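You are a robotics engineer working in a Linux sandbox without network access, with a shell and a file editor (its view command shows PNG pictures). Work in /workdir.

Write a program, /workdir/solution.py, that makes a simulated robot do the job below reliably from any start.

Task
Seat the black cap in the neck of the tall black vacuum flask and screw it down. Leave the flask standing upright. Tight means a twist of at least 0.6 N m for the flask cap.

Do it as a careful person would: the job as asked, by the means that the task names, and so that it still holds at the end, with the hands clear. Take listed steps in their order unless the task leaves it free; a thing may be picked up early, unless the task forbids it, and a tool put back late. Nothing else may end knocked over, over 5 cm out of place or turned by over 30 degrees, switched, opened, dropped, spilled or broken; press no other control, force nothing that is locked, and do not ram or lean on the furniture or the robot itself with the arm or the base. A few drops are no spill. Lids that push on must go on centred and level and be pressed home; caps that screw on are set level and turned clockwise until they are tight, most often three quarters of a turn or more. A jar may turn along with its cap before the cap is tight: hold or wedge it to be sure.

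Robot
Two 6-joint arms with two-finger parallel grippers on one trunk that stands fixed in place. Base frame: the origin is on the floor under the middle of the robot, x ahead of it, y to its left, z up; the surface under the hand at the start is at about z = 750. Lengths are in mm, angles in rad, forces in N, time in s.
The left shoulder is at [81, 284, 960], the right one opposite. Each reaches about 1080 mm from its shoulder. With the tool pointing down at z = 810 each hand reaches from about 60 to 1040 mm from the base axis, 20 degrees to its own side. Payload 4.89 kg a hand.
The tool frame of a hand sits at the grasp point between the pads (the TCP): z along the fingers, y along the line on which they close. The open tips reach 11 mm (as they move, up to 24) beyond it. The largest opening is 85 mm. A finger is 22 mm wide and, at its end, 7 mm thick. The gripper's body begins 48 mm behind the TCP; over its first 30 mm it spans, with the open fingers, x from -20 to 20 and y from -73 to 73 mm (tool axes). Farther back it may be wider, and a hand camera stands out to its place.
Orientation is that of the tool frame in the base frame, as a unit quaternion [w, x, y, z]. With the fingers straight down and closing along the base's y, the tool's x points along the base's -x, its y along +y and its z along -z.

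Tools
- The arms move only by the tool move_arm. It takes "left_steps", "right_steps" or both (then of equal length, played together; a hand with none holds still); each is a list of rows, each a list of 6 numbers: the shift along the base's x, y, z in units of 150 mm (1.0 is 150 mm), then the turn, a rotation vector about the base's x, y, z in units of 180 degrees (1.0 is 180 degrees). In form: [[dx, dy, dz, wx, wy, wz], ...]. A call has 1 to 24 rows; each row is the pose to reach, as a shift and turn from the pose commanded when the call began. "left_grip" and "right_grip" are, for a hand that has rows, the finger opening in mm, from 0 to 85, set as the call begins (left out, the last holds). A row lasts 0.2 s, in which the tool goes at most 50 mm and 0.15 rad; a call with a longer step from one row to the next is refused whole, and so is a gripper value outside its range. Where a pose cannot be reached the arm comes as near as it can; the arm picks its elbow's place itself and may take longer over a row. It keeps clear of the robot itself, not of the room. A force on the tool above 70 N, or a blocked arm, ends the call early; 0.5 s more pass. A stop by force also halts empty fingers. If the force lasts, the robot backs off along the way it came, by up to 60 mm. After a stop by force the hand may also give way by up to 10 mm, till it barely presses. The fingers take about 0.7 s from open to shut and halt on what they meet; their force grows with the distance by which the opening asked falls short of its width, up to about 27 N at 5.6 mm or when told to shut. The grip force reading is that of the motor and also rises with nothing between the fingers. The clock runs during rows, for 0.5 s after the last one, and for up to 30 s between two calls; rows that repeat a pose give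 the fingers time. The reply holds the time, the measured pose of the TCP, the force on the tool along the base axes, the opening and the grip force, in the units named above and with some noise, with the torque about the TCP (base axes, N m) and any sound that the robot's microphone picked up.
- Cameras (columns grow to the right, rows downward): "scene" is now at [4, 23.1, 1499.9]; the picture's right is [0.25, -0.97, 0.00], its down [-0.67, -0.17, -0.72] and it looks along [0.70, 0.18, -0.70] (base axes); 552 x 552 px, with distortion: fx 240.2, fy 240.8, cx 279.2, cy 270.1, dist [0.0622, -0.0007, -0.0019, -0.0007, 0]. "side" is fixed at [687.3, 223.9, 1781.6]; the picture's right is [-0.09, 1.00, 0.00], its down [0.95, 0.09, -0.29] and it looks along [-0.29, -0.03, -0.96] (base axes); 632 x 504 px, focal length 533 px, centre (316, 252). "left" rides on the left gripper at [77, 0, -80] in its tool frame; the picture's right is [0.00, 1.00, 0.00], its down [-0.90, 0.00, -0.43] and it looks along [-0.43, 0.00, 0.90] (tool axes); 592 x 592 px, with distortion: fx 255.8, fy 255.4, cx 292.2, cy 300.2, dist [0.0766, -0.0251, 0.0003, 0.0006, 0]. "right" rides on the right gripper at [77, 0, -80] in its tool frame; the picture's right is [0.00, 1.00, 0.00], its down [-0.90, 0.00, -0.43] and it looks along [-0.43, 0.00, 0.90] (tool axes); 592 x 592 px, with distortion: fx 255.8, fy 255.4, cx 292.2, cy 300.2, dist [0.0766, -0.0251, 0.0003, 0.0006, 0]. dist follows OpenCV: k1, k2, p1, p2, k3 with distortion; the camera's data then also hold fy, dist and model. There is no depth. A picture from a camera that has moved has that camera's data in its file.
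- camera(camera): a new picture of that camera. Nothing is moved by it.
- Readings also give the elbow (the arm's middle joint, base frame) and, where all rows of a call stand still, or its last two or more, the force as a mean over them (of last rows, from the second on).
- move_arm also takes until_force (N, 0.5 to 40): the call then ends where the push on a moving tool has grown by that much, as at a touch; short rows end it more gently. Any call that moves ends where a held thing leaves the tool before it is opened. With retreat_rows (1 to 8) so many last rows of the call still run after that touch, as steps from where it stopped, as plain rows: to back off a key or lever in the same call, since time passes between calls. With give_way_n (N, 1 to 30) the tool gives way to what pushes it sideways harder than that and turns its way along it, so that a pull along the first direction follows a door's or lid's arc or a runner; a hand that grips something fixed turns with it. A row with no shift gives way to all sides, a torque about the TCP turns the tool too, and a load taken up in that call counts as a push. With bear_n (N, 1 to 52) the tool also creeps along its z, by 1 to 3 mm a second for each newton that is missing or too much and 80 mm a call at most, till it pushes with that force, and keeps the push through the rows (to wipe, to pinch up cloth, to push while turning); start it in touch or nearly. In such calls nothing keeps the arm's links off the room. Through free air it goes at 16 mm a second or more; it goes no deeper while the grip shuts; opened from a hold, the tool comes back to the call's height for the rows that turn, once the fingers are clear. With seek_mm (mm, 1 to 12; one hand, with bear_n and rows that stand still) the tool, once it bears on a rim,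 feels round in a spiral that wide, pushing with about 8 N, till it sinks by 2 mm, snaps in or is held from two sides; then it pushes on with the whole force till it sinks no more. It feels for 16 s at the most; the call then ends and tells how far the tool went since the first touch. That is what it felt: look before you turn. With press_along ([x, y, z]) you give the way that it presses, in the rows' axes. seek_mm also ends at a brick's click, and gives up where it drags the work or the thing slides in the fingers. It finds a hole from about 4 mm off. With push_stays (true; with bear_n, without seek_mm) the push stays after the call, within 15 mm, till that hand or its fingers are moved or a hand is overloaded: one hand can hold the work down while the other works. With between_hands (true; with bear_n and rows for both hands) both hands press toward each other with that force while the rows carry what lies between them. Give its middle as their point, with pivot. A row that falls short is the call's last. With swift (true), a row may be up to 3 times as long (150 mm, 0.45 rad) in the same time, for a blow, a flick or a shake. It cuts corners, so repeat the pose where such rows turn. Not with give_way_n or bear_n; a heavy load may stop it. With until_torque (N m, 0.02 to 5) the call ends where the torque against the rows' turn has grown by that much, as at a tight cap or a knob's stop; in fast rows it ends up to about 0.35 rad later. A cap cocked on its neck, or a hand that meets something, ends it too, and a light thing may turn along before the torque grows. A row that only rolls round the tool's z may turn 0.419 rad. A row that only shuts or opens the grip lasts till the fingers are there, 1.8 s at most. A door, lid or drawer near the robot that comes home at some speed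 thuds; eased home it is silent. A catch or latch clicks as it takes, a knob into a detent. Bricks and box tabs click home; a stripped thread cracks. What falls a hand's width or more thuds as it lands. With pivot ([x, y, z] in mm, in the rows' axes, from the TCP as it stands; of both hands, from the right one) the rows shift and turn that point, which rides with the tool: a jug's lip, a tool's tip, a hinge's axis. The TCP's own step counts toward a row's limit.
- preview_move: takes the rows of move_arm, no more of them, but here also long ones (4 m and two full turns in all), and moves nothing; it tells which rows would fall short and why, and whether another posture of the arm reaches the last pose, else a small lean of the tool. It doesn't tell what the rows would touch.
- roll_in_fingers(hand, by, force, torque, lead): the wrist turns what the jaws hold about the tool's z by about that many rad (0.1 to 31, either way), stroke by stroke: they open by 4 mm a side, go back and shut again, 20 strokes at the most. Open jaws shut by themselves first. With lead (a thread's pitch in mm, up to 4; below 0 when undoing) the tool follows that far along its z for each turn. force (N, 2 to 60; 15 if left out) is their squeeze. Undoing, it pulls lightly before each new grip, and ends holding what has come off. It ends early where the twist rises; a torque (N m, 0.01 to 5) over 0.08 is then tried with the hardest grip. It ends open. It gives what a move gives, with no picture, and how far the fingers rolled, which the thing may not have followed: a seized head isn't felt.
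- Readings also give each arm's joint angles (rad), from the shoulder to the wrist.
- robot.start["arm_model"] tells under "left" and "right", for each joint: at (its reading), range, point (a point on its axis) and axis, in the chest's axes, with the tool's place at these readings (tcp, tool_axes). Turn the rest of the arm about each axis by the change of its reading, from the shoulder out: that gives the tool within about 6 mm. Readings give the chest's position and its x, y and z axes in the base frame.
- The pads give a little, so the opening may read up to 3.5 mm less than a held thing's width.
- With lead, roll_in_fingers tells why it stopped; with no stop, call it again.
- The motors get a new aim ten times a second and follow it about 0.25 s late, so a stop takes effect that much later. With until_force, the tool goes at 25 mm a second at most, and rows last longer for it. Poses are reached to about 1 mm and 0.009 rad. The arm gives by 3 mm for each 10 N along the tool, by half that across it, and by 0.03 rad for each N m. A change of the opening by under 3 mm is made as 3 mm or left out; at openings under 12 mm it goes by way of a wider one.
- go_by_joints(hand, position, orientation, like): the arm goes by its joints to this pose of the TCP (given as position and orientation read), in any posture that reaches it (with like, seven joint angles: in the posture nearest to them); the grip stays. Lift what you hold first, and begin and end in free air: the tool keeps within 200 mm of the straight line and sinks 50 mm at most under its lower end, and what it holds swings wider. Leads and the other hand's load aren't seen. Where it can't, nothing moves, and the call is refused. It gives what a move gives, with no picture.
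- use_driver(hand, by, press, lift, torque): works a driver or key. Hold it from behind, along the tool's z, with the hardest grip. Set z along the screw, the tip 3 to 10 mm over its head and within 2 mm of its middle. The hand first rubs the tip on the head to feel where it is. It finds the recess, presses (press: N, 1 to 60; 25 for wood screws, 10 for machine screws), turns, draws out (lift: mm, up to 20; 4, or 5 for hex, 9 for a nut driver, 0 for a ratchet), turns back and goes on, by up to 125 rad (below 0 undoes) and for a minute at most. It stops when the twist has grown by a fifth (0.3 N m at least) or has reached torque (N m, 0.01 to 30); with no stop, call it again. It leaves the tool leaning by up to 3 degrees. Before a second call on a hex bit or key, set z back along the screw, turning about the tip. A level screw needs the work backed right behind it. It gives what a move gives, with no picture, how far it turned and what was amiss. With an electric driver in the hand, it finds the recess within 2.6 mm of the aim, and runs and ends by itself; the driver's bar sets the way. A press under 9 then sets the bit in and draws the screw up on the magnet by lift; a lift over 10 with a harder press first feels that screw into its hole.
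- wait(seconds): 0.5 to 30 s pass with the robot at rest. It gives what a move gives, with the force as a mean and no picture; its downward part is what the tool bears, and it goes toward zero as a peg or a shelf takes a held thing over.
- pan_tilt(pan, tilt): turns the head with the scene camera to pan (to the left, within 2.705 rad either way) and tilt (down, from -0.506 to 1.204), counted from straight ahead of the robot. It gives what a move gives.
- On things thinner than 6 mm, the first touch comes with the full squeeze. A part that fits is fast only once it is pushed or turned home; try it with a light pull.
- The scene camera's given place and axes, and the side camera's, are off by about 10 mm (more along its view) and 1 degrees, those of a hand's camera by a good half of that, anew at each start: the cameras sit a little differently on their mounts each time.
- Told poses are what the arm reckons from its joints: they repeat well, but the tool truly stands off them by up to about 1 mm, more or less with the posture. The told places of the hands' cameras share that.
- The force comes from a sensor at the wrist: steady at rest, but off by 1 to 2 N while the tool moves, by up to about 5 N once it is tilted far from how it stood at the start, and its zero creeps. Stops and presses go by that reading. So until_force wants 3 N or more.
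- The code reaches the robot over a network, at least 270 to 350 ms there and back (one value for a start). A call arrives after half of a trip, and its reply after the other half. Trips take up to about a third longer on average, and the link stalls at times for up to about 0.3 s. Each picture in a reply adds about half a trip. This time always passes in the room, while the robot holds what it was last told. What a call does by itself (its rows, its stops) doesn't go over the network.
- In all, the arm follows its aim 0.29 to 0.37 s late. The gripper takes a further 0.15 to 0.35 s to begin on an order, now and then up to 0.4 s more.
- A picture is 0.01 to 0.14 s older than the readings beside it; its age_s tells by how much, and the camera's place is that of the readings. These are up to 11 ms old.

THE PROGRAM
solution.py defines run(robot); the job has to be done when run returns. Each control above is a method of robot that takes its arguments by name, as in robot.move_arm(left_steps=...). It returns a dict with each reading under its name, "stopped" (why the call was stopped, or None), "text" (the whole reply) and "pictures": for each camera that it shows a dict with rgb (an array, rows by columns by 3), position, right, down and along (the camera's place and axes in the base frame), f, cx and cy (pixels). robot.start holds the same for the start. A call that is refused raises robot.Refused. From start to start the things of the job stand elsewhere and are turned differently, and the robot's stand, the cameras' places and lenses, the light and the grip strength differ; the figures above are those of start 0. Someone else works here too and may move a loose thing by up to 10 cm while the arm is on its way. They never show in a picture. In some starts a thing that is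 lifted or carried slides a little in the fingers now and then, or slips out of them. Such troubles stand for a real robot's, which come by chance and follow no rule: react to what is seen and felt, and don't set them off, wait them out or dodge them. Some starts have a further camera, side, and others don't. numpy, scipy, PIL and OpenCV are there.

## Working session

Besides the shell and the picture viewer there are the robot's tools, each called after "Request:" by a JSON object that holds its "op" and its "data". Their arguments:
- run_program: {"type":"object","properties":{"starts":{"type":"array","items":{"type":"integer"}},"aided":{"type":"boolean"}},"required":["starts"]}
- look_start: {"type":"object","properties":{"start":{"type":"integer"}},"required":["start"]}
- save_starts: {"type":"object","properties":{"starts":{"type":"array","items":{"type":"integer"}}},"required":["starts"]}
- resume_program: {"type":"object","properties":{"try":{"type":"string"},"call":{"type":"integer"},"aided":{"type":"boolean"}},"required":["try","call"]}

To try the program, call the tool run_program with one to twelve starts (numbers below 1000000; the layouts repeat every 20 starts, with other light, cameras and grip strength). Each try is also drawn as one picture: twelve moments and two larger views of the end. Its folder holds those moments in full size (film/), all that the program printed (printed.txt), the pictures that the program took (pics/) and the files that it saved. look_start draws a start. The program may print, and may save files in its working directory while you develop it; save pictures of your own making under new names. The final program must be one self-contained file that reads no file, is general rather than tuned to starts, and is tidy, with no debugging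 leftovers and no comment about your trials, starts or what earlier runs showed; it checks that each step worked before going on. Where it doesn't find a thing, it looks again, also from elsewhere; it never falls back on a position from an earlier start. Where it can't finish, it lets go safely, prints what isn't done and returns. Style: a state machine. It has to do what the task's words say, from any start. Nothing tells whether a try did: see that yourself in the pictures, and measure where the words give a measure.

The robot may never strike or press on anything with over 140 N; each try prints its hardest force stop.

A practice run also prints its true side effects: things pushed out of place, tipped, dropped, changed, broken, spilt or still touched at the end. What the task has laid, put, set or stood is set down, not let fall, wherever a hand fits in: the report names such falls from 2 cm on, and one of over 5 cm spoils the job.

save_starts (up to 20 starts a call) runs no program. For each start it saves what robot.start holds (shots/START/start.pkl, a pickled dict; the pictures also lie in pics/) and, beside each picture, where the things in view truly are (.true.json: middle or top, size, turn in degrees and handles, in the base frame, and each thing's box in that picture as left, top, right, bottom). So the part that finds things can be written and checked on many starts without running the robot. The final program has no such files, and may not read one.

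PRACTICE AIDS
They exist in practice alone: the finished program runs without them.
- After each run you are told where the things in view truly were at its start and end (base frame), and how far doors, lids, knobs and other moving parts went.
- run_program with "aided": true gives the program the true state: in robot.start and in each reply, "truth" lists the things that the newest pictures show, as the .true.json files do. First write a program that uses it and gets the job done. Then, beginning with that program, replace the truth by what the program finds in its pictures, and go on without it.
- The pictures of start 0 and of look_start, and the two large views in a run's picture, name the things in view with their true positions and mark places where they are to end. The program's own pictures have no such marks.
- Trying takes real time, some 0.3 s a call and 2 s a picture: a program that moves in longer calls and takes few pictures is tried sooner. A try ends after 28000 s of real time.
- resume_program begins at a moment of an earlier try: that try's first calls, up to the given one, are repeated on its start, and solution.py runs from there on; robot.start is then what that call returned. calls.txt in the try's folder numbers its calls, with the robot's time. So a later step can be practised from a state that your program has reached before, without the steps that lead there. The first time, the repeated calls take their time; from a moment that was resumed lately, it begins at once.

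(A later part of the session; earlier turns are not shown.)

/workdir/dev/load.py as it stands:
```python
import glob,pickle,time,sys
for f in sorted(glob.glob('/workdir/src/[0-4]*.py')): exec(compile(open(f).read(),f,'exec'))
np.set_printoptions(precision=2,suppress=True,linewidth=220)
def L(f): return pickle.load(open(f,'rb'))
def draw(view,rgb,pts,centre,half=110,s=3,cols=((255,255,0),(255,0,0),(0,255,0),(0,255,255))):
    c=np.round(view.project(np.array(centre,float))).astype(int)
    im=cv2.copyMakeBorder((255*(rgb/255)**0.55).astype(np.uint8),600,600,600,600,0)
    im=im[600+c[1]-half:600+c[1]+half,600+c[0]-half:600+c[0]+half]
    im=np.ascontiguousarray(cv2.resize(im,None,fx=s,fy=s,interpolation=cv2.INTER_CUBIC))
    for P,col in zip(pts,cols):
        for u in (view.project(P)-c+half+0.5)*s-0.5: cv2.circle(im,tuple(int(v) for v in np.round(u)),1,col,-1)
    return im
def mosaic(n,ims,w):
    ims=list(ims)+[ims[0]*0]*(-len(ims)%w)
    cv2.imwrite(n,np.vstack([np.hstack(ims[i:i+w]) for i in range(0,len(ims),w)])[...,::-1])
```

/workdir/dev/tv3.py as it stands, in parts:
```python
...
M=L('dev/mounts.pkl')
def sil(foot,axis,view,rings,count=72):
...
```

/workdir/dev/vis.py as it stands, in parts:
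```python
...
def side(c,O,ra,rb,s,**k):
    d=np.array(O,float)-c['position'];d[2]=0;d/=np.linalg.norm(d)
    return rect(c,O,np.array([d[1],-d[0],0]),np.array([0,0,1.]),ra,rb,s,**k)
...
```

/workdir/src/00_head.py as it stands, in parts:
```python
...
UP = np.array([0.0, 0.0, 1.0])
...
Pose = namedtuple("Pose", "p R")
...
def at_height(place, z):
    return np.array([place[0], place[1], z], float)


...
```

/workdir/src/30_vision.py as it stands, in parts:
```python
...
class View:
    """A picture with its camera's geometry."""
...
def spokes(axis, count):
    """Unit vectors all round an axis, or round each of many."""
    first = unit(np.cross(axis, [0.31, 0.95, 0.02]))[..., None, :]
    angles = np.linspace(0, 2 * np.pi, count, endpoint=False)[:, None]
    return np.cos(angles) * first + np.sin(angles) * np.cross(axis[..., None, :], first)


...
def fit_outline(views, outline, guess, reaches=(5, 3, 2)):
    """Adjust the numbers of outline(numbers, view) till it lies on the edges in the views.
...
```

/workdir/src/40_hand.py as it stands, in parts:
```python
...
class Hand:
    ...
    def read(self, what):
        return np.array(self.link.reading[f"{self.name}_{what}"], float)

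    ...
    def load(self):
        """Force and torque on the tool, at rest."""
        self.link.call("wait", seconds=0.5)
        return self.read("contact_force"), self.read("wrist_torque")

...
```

View /workdir/pics/m.png

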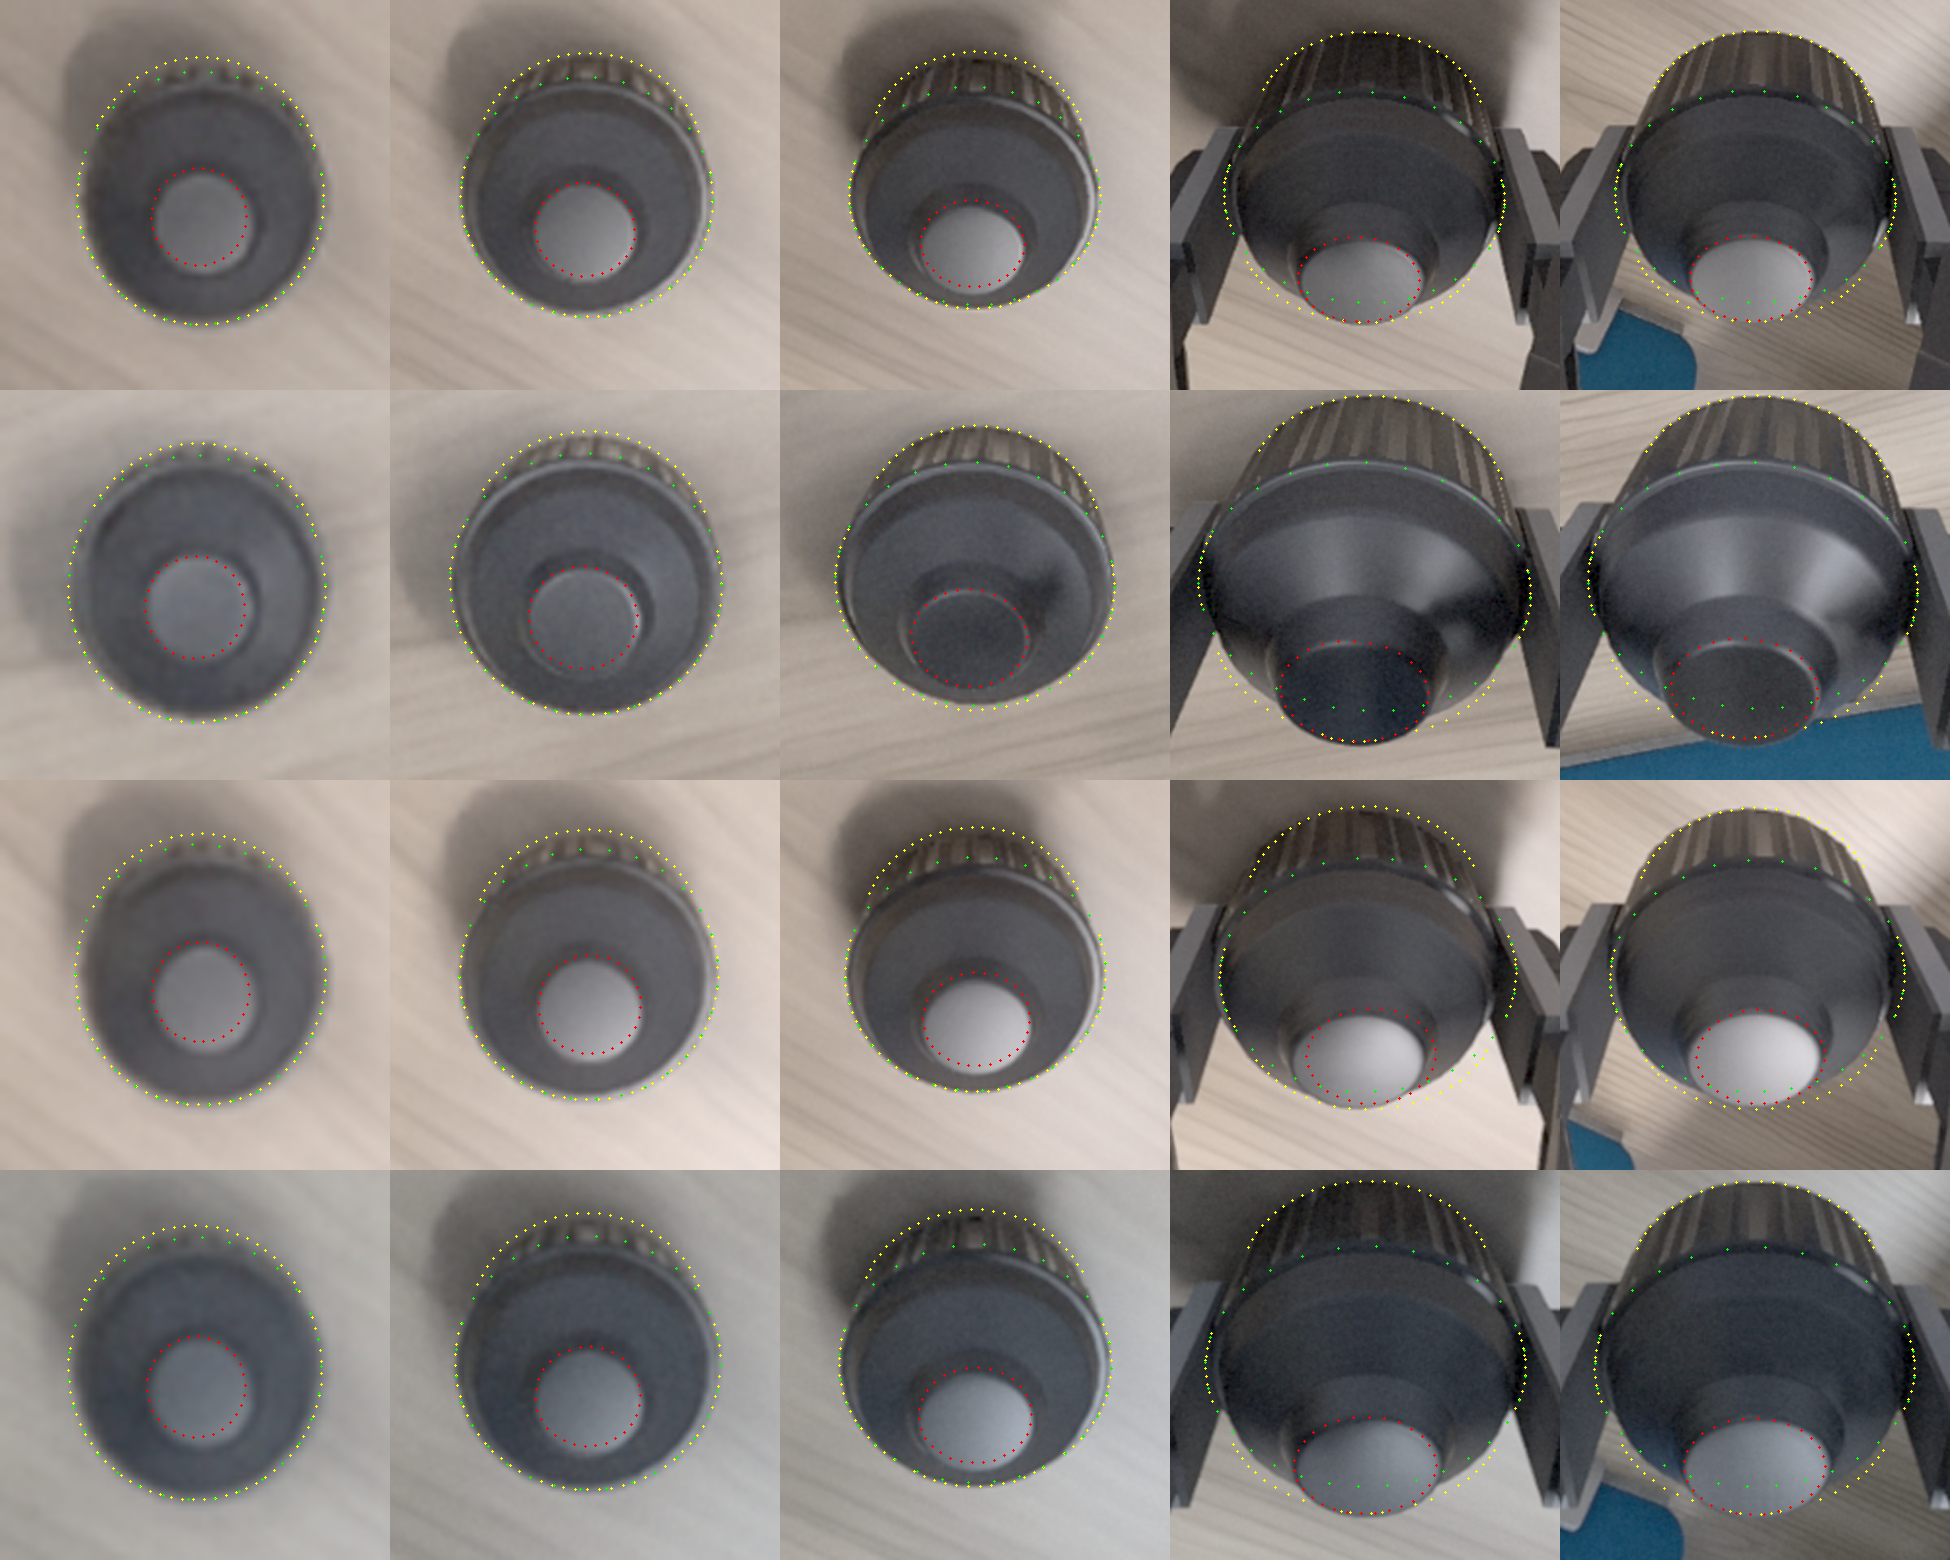

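```bash
cd /workdir && cat > /tmp/a.py <<'EOF'
exec(open('/workdir/dev/load.py').read())
ims=[]
for k in range(4):
    d=L(f'runs/004_start0/cap_side{k}.pkl'); p=d['pic'] if 'pic' in d else d
    print(d.keys() if hasattr(d,'keys') else type(d)); v=View(p); print(v.place,v.axes[:,2])
    ims.append(draw(v,p['rgb'],[],(550,170,773),90,5))
mosaic('pics/m.png',ims,2)
EOF
python3 /tmp/a.py
```

```text
dict_keys(['pic', 'truth'])
[ 439.5 -142.7 1139.2] [0.58 0.69 0.43]
dict_keys(['pic', 'truth'])
[ 503.5  -65.8 1138.9] [0.58 0.69 0.43]
dict_keys(['pic', 'truth'])
[ 503.9  -66.1 1062.4] [0.58 0.69 0.43]
dict_keys(['pic', 'truth'])
[ 529.5  -35.8 1011.9] [0.58 0.69 0.43]
```

View /workdir/pics/m.png

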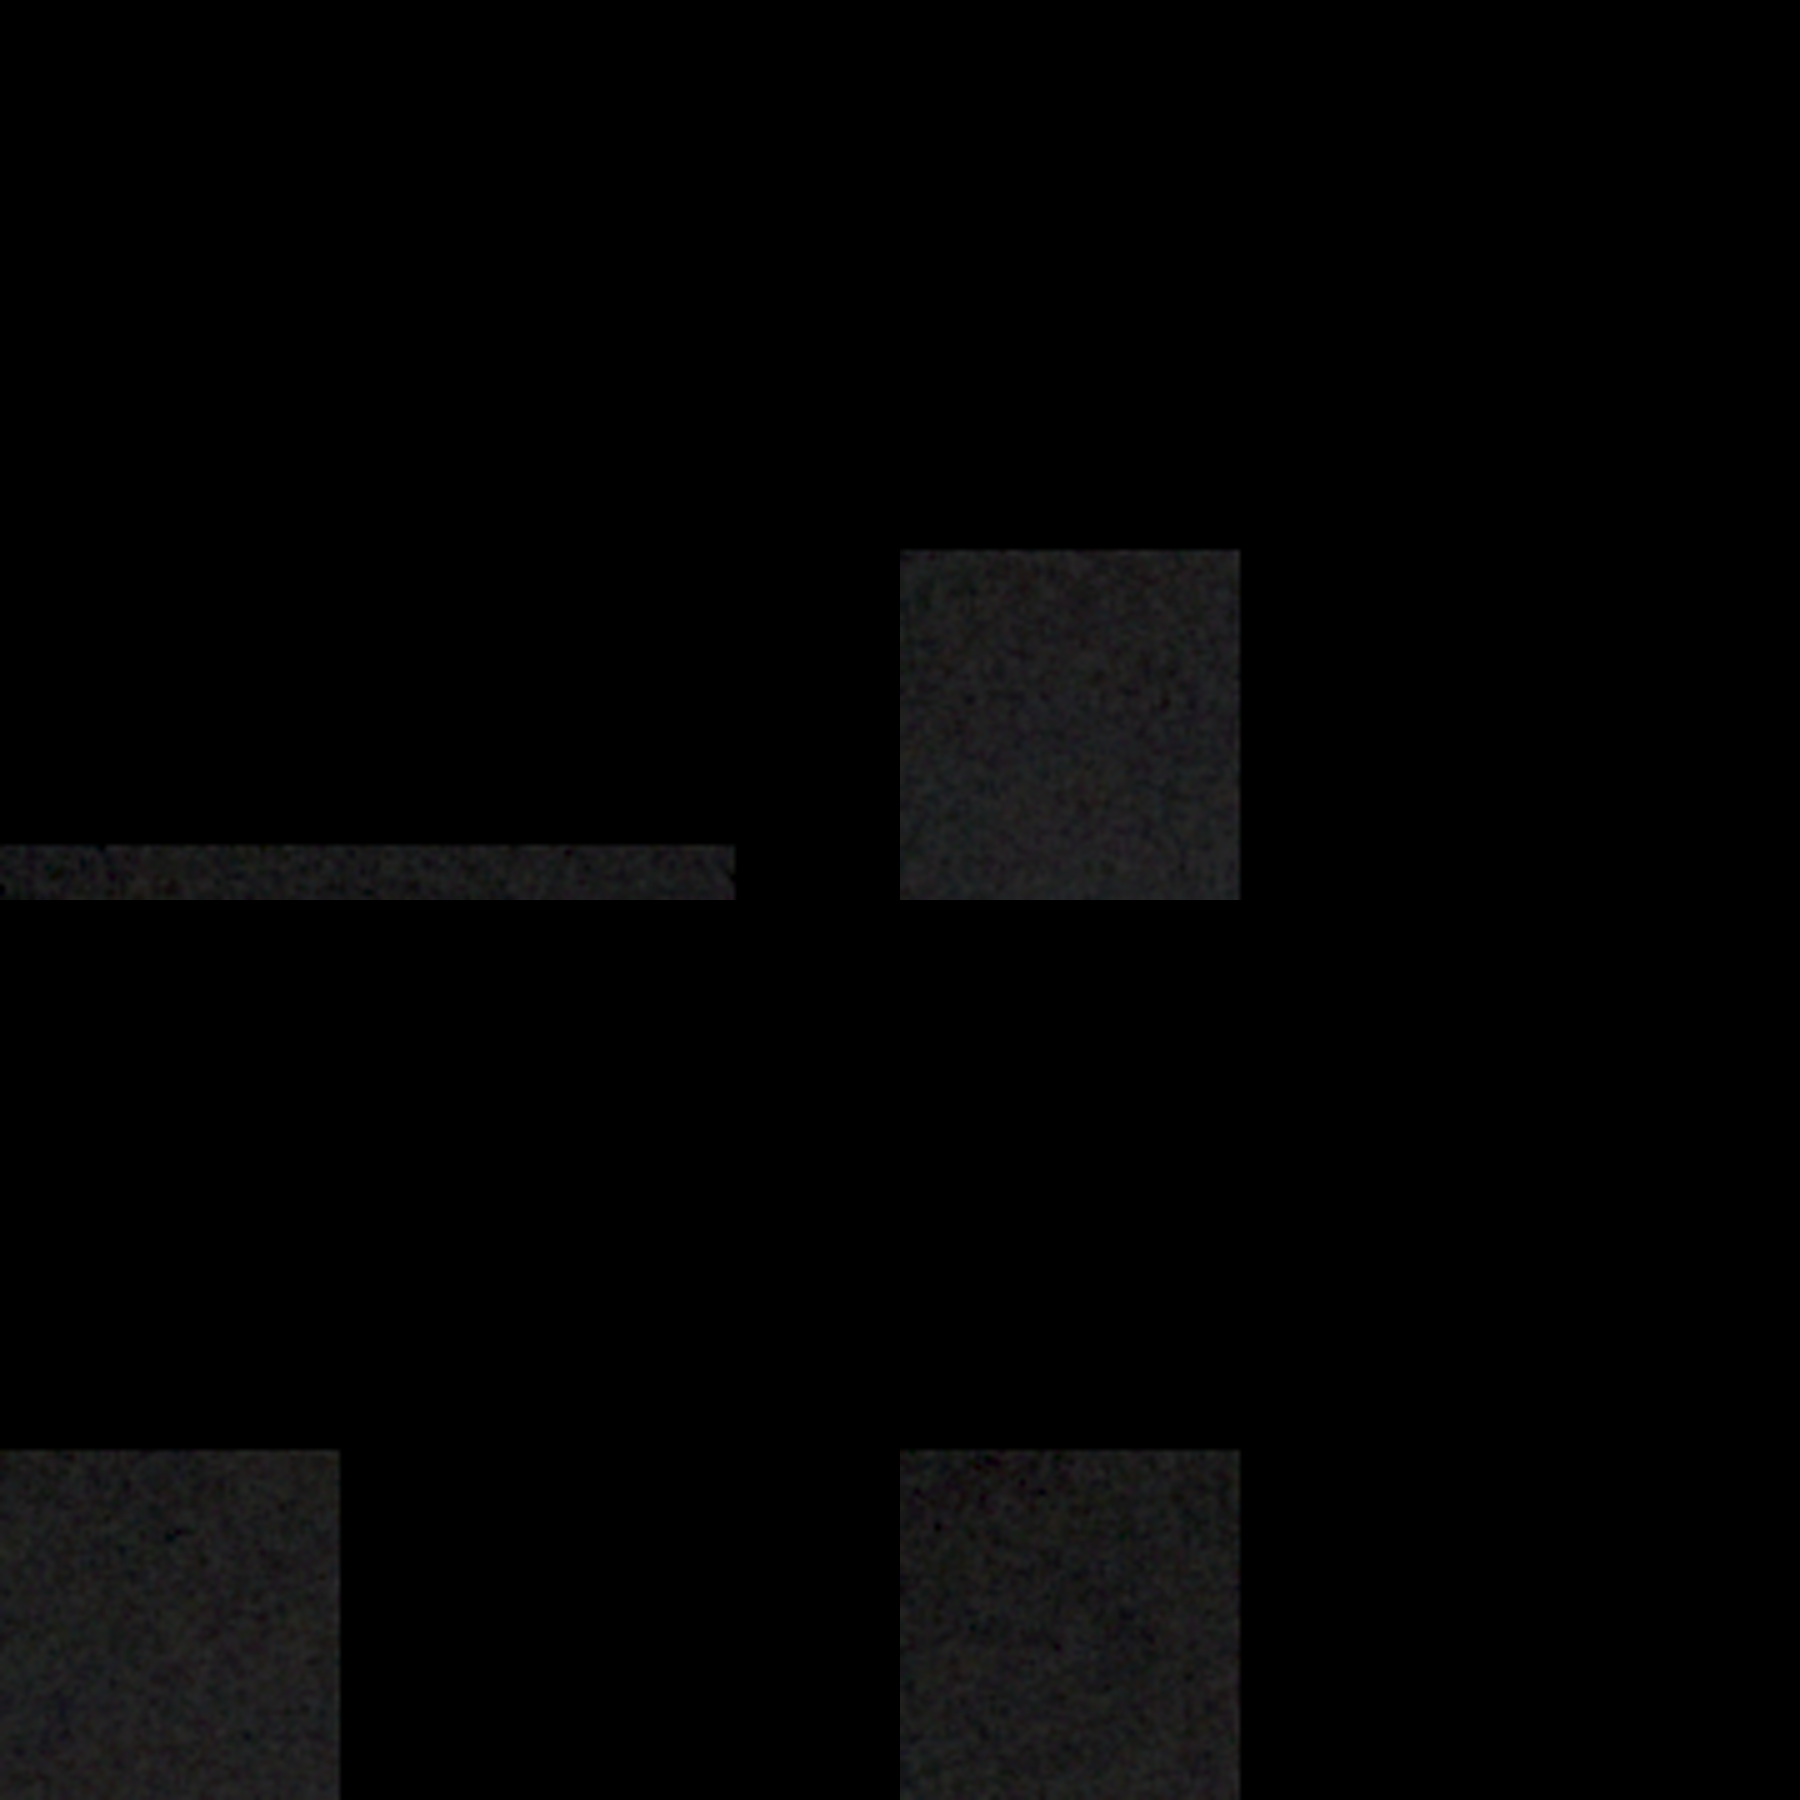

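```bash
cd /workdir && cat > /tmp/a.py <<'EOF'
exec(open('/workdir/dev/load.py').read())
import dev.vis as vis
ims=[]
for k in (2,3):
    d=L(f'runs/004_start0/cap_side{k}.pkl'); p=d['pic']
    T=d['truth']; T=T if isinstance(T,dict) else {t['name']:t for t in T}
    print(T.get('flask cap')); v=View(p)
    c=T['flask cap']['centre']
    ims.append(vis.side(p,c,(-45,45),(-40,40),10,gamma=0.5,grid=10))
mosaic('pics/m.png',ims,2)
EOF
PYTHONPATH=. python3 /tmp/a.py
```

```text
Traceback (most recent call last):
  File "/tmp/a.py", line 1, in <module>
    exec(open('/workdir/dev/load.py').read())
    ~~~~^^^^^^^^^^^^^^^^^^^^^^^^^^^^^^^^^^^^^
  File "<string>", line 2, in <module>
  File "/workdir/src/00_head.py", line 10, in <module>
    import cv2
ModuleNotFoundError: No module named 'cv2'
```

View /workdir/pics/m.png

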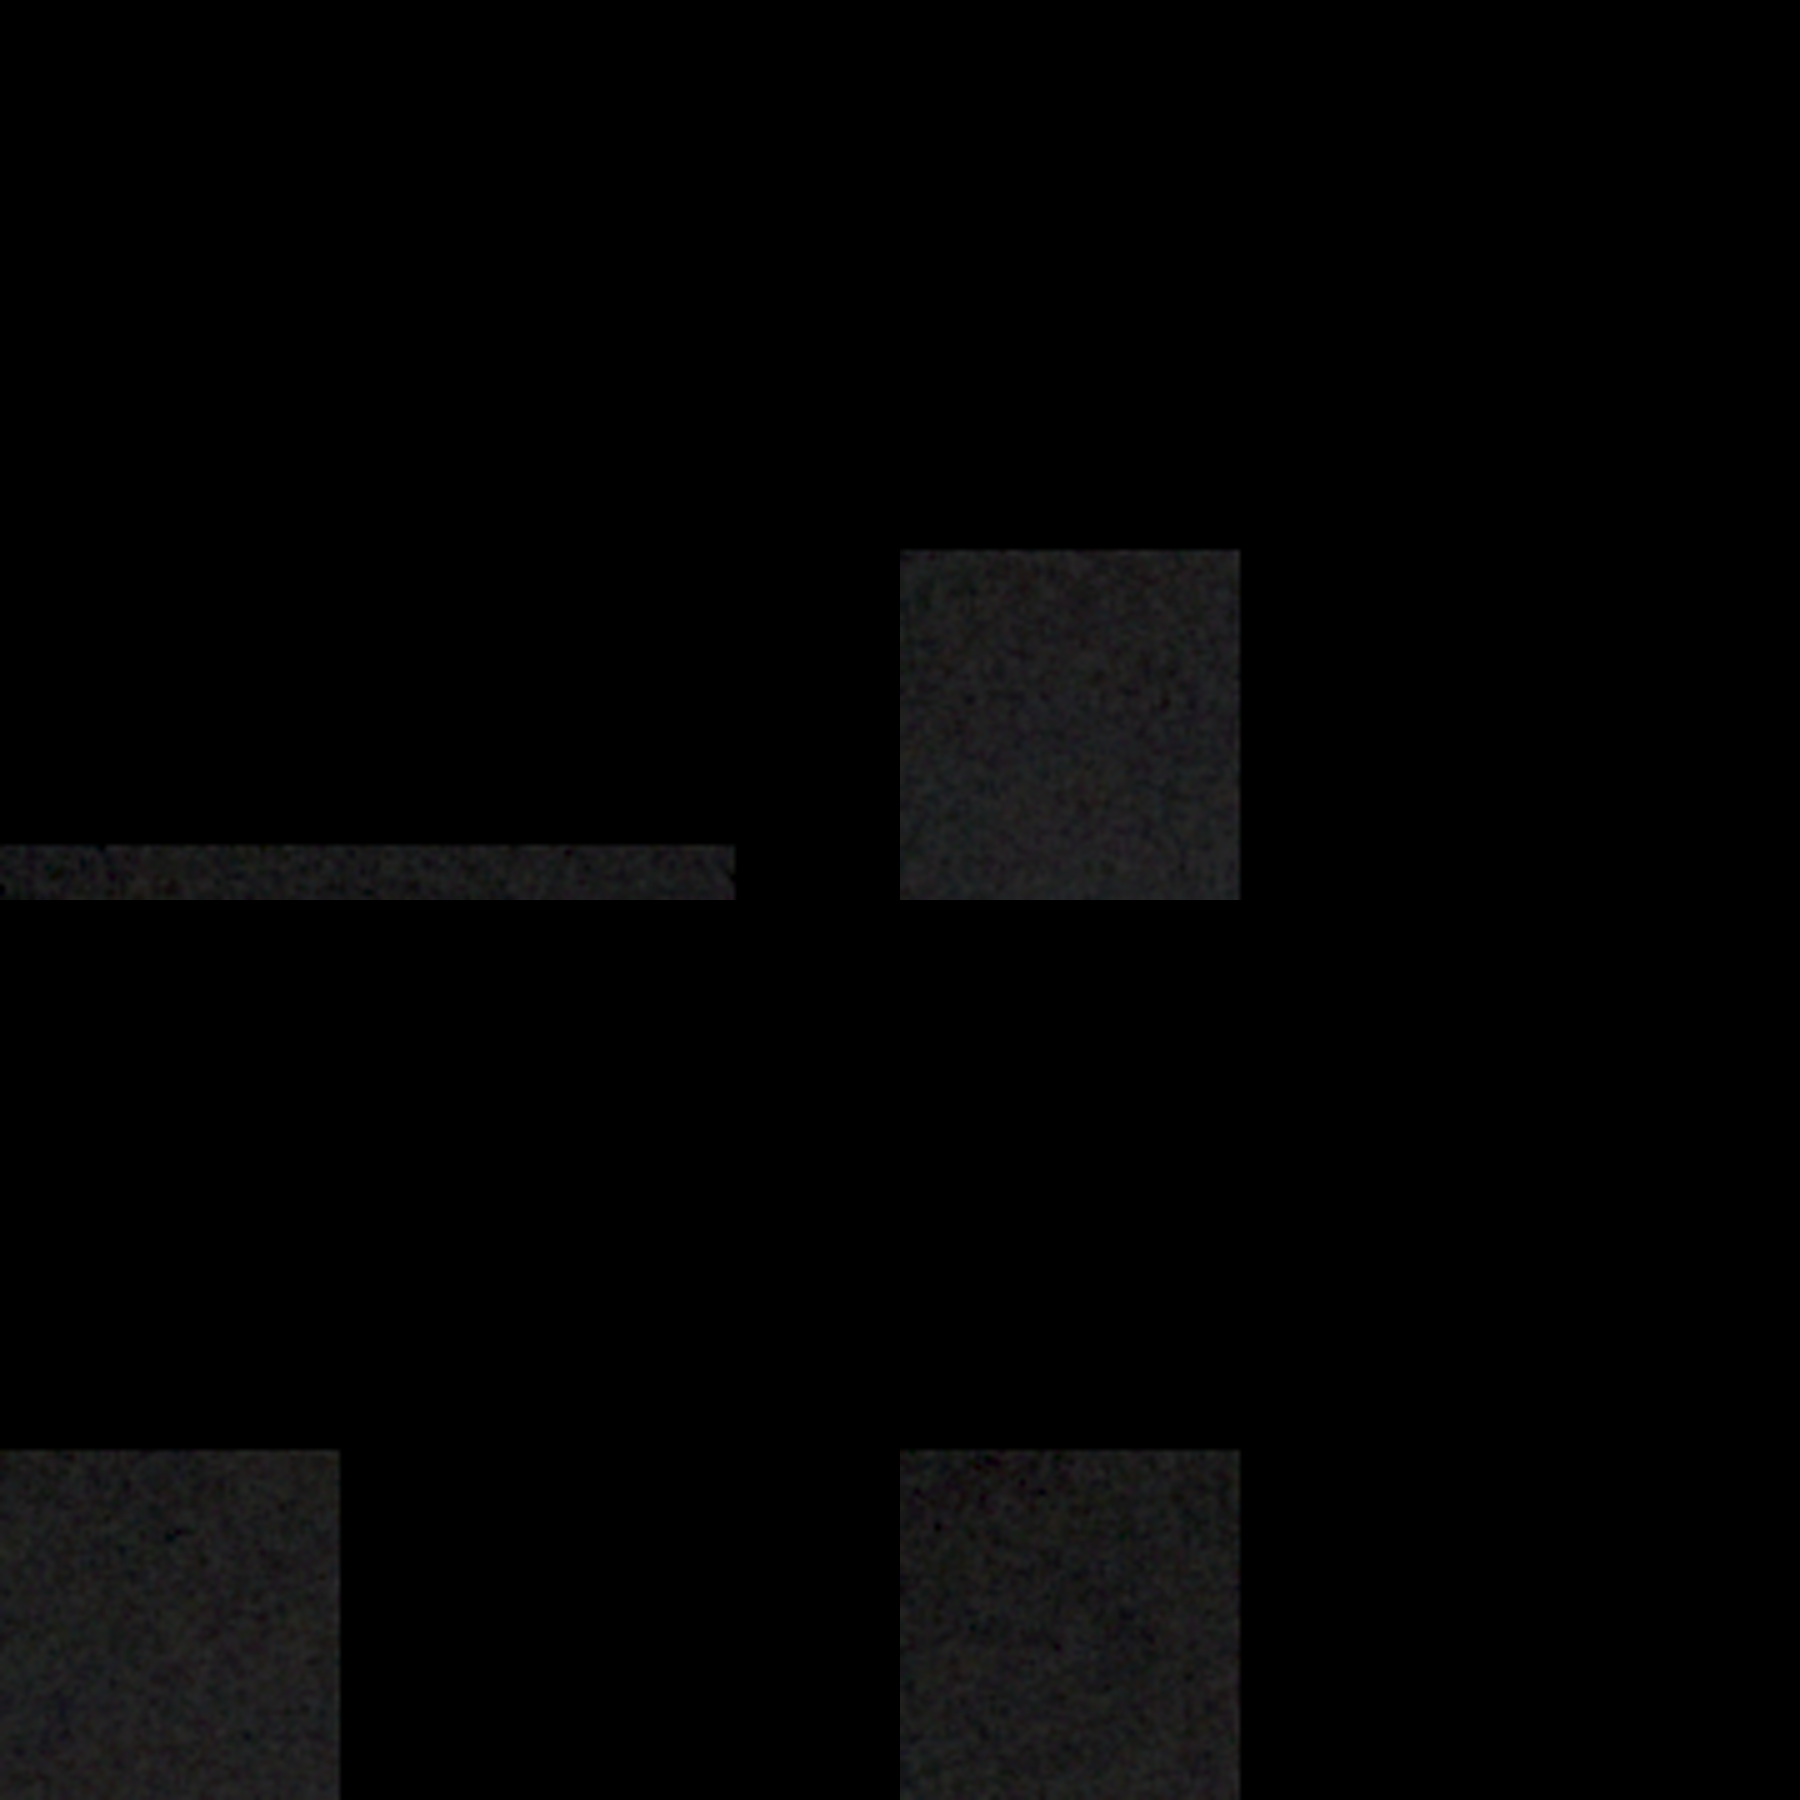

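```bash
cd /workdir && sed -i 's/^import dev.vis as vis/sys.path.insert(0,"dev"); import vis/' /tmp/a.py && python3 /tmp/a.py; grep -n "cap_side" -B8 -A3 runs/004_start0/solution.py | tail -30
```

```text
{'name': 'flask cap', 'centre': [600.0, 49.0, 1145.0], 'size': [62.0, 62.0, 46.0], 'yaw': 140.0, 'tilt': 0, 'foot_top_z': [1122.0, 1168.0]}
{'name': 'flask cap', 'centre': [600.0, 50.0, 1145.0], 'size': [62.0, 62.0, 46.0], 'yaw': 140.0, 'tilt': 0, 'foot_top_z': [1122.0, 1168.0]}
46-    b.go('left',[cap[0],cap[1],777],pose(0),step=25,hold=1)
47-    b.go('left',[cap[0],cap[1],777],pose(0),grip=0,verbose=True); b.pic('left','held0')
48-    b.go('left',[cap[0],cap[1],900],pose(0),hold=3); b.pic('left','held1')
49-    b.go('left',[cap[0],cap[1],1150],pose(0),hold=3); b.pic('left','held2')
50-    b.go('left',[600,50,1150],pose(np.pi/2+np.radians(50)-np.pi/2),hold=3)
51-    th=np.radians(50);u=np.array([np.cos(th),np.sin(th),0])
52-    F=np.array([600,50,1140.])
53-    b.go('right',[400,-200,1214],pose(0))
54:    b.go('right',F-u*170+[0,0,77],pose(th,np.pi/2)); b.pic('right','cap_side0')
55:    b.go('right',F-u*70+[0,0,77],pose(th,np.pi/2)); b.pic('right','cap_side1')
56:    b.go('right',F-u*70+[0,0,0],pose(th,np.pi/2)); b.pic('right','cap_side2')
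57:    b.go('right',F-u*30+[0,0,-50],pose(th,np.pi/2)); b.pic('right','cap_side3')
58-    b.go('right',F-u*170+[0,0,-50],pose(th,np.pi/2))
59-    F=np.array([692,175,1045.])
60-    b.go('left',[692,175,1150],pose(th),hold=2); b.pic('left','over0')
```

View /workdir/pics/m.png

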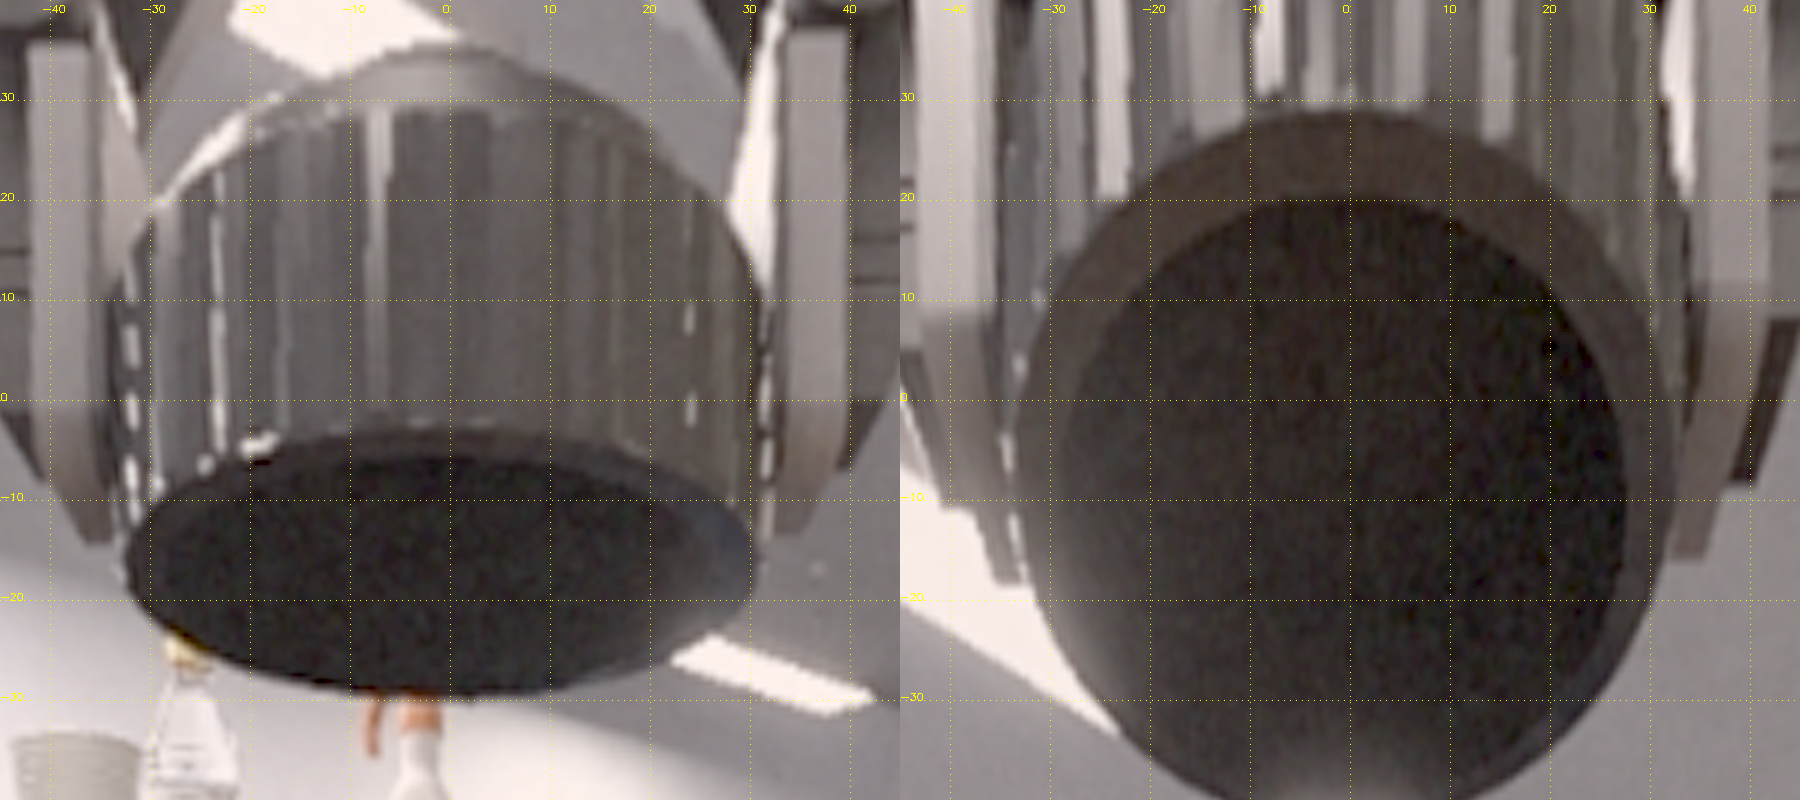

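```bash
cd /workdir && cat > dev/tv4.py <<'EOF'
__name__='x'
exec(open('/workdir/dev/tv3.py').read())
views=[];g=[]
for r in M:
    for tag in('held60',):
        d=L(glob.glob(r+f'/*_{tag}.pkl')[0]); v=View(d['pic'],M[r][:6]); v.k=len(views); v.tcp=Pose(*d['tcp']); v.rgb=d['pic']['rgb']
        c=np.array(d['truth']['flask cap']['centre']); rel=v.tcp.R.T@(c-v.tcp.p)
        if abs(rel[2]-3)>2: continue
        v.z=v.tcp.p[2]-26.0; views.append(v); g+=list(c[:2]); print(r,rel,d['truth']['flask cap']['foot_top_z'][0]-v.z)
def R_(n): return np.array([(n[0],0),(n[1],n[2]),(n[3],n[4]),(n[5],n[6])])
def ol(n,v):
    P,o=sil(at_height(n[7+2*v.k:9+2*v.k],v.z),UP,v,R_(n),96)
    return P[v.keep],o[v.keep]
n0=np.array([31,30.3,28,25,33,11.5,46]+g,float)
for v in views:
    v.keep=slice(None); P,o=ol(n0,v); oy=o@v.tcp.R[:,1]; ox=o@v.tcp.R[:,0]
    v.keep=(ox>0.2)|(abs(oy)<0.8)
n,sh=fit_outline(views,ol,n0,(4,3,2,2))
print(R_(n),np.array(sh)); print(n[7:]-g)
o=spokes(UP,30)
mosaic('pics/m.png',[draw(v,v.rgb,[ol(n,v)[0],at_height(n[7+2*v.k:],v.z+n[6])+n[5]*o,at_height(n[7+2*v.k:],v.z+n[2])+n[1]*o],at_height(n[7+2*v.k:],v.z+23),100,2.4) for v in views[:8]],4)
EOF
python3 dev/tv4.py
```

```text
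runs/011_start21 [-0.17  0.14  2.9 ] 0.10000000000002274
runs/012_start22 [0.53 0.62 3.8 ] -0.7999999999999545
runs/012_start23 [ 0.35 -0.53  3.9 ] -0.8999999999999773
runs/012_start24 [-0.51 -0.14  3.7 ] -0.7000000000000455
runs/012_start25 [ 0.21 -0.71  3.  ] 0.0
runs/012_start26 [-0.17 -0.81  4.01] -1.0
runs/012_start27 [-0.9  -0.01  3.1 ] -0.10000000000002274
runs/012_start28 [-0.78 -0.51  3.3 ] -0.2999999999999545
runs/012_start29 [0.27 0.21 4.  ] -1.0
runs/012_start30 [0.67 0.06 3.7 ] 0.2999999999999545
runs/012_start31 [-0.14  0.04  4.2 ] -1.2000000000000455
runs/012_start32 [-0.97  0.74  2.89] 0.10000000000002274
runs/012_start33 [ 0.06 -0.09  3.4 ] -0.39999999999997726
[[31.38  0.  ]
 [30.94 25.04]
 [23.3  34.66]
 [12.49 44.28]] [0.9  0.91 0.78 0.74 0.78 0.87 0.82 0.9  0.88 0.81 0.83 0.67 0.86]
[ 0.18 -1.03  2.01  0.01  1.87  0.03  0.79 -0.43  1.19  1.71 -0.46  1.71  0.84 -1.02 -1.27  1.27 -0.46  0.45 -0.74 -0.3  -1.07 -0.46  0.27  0.25  0.31 -0.45]
```

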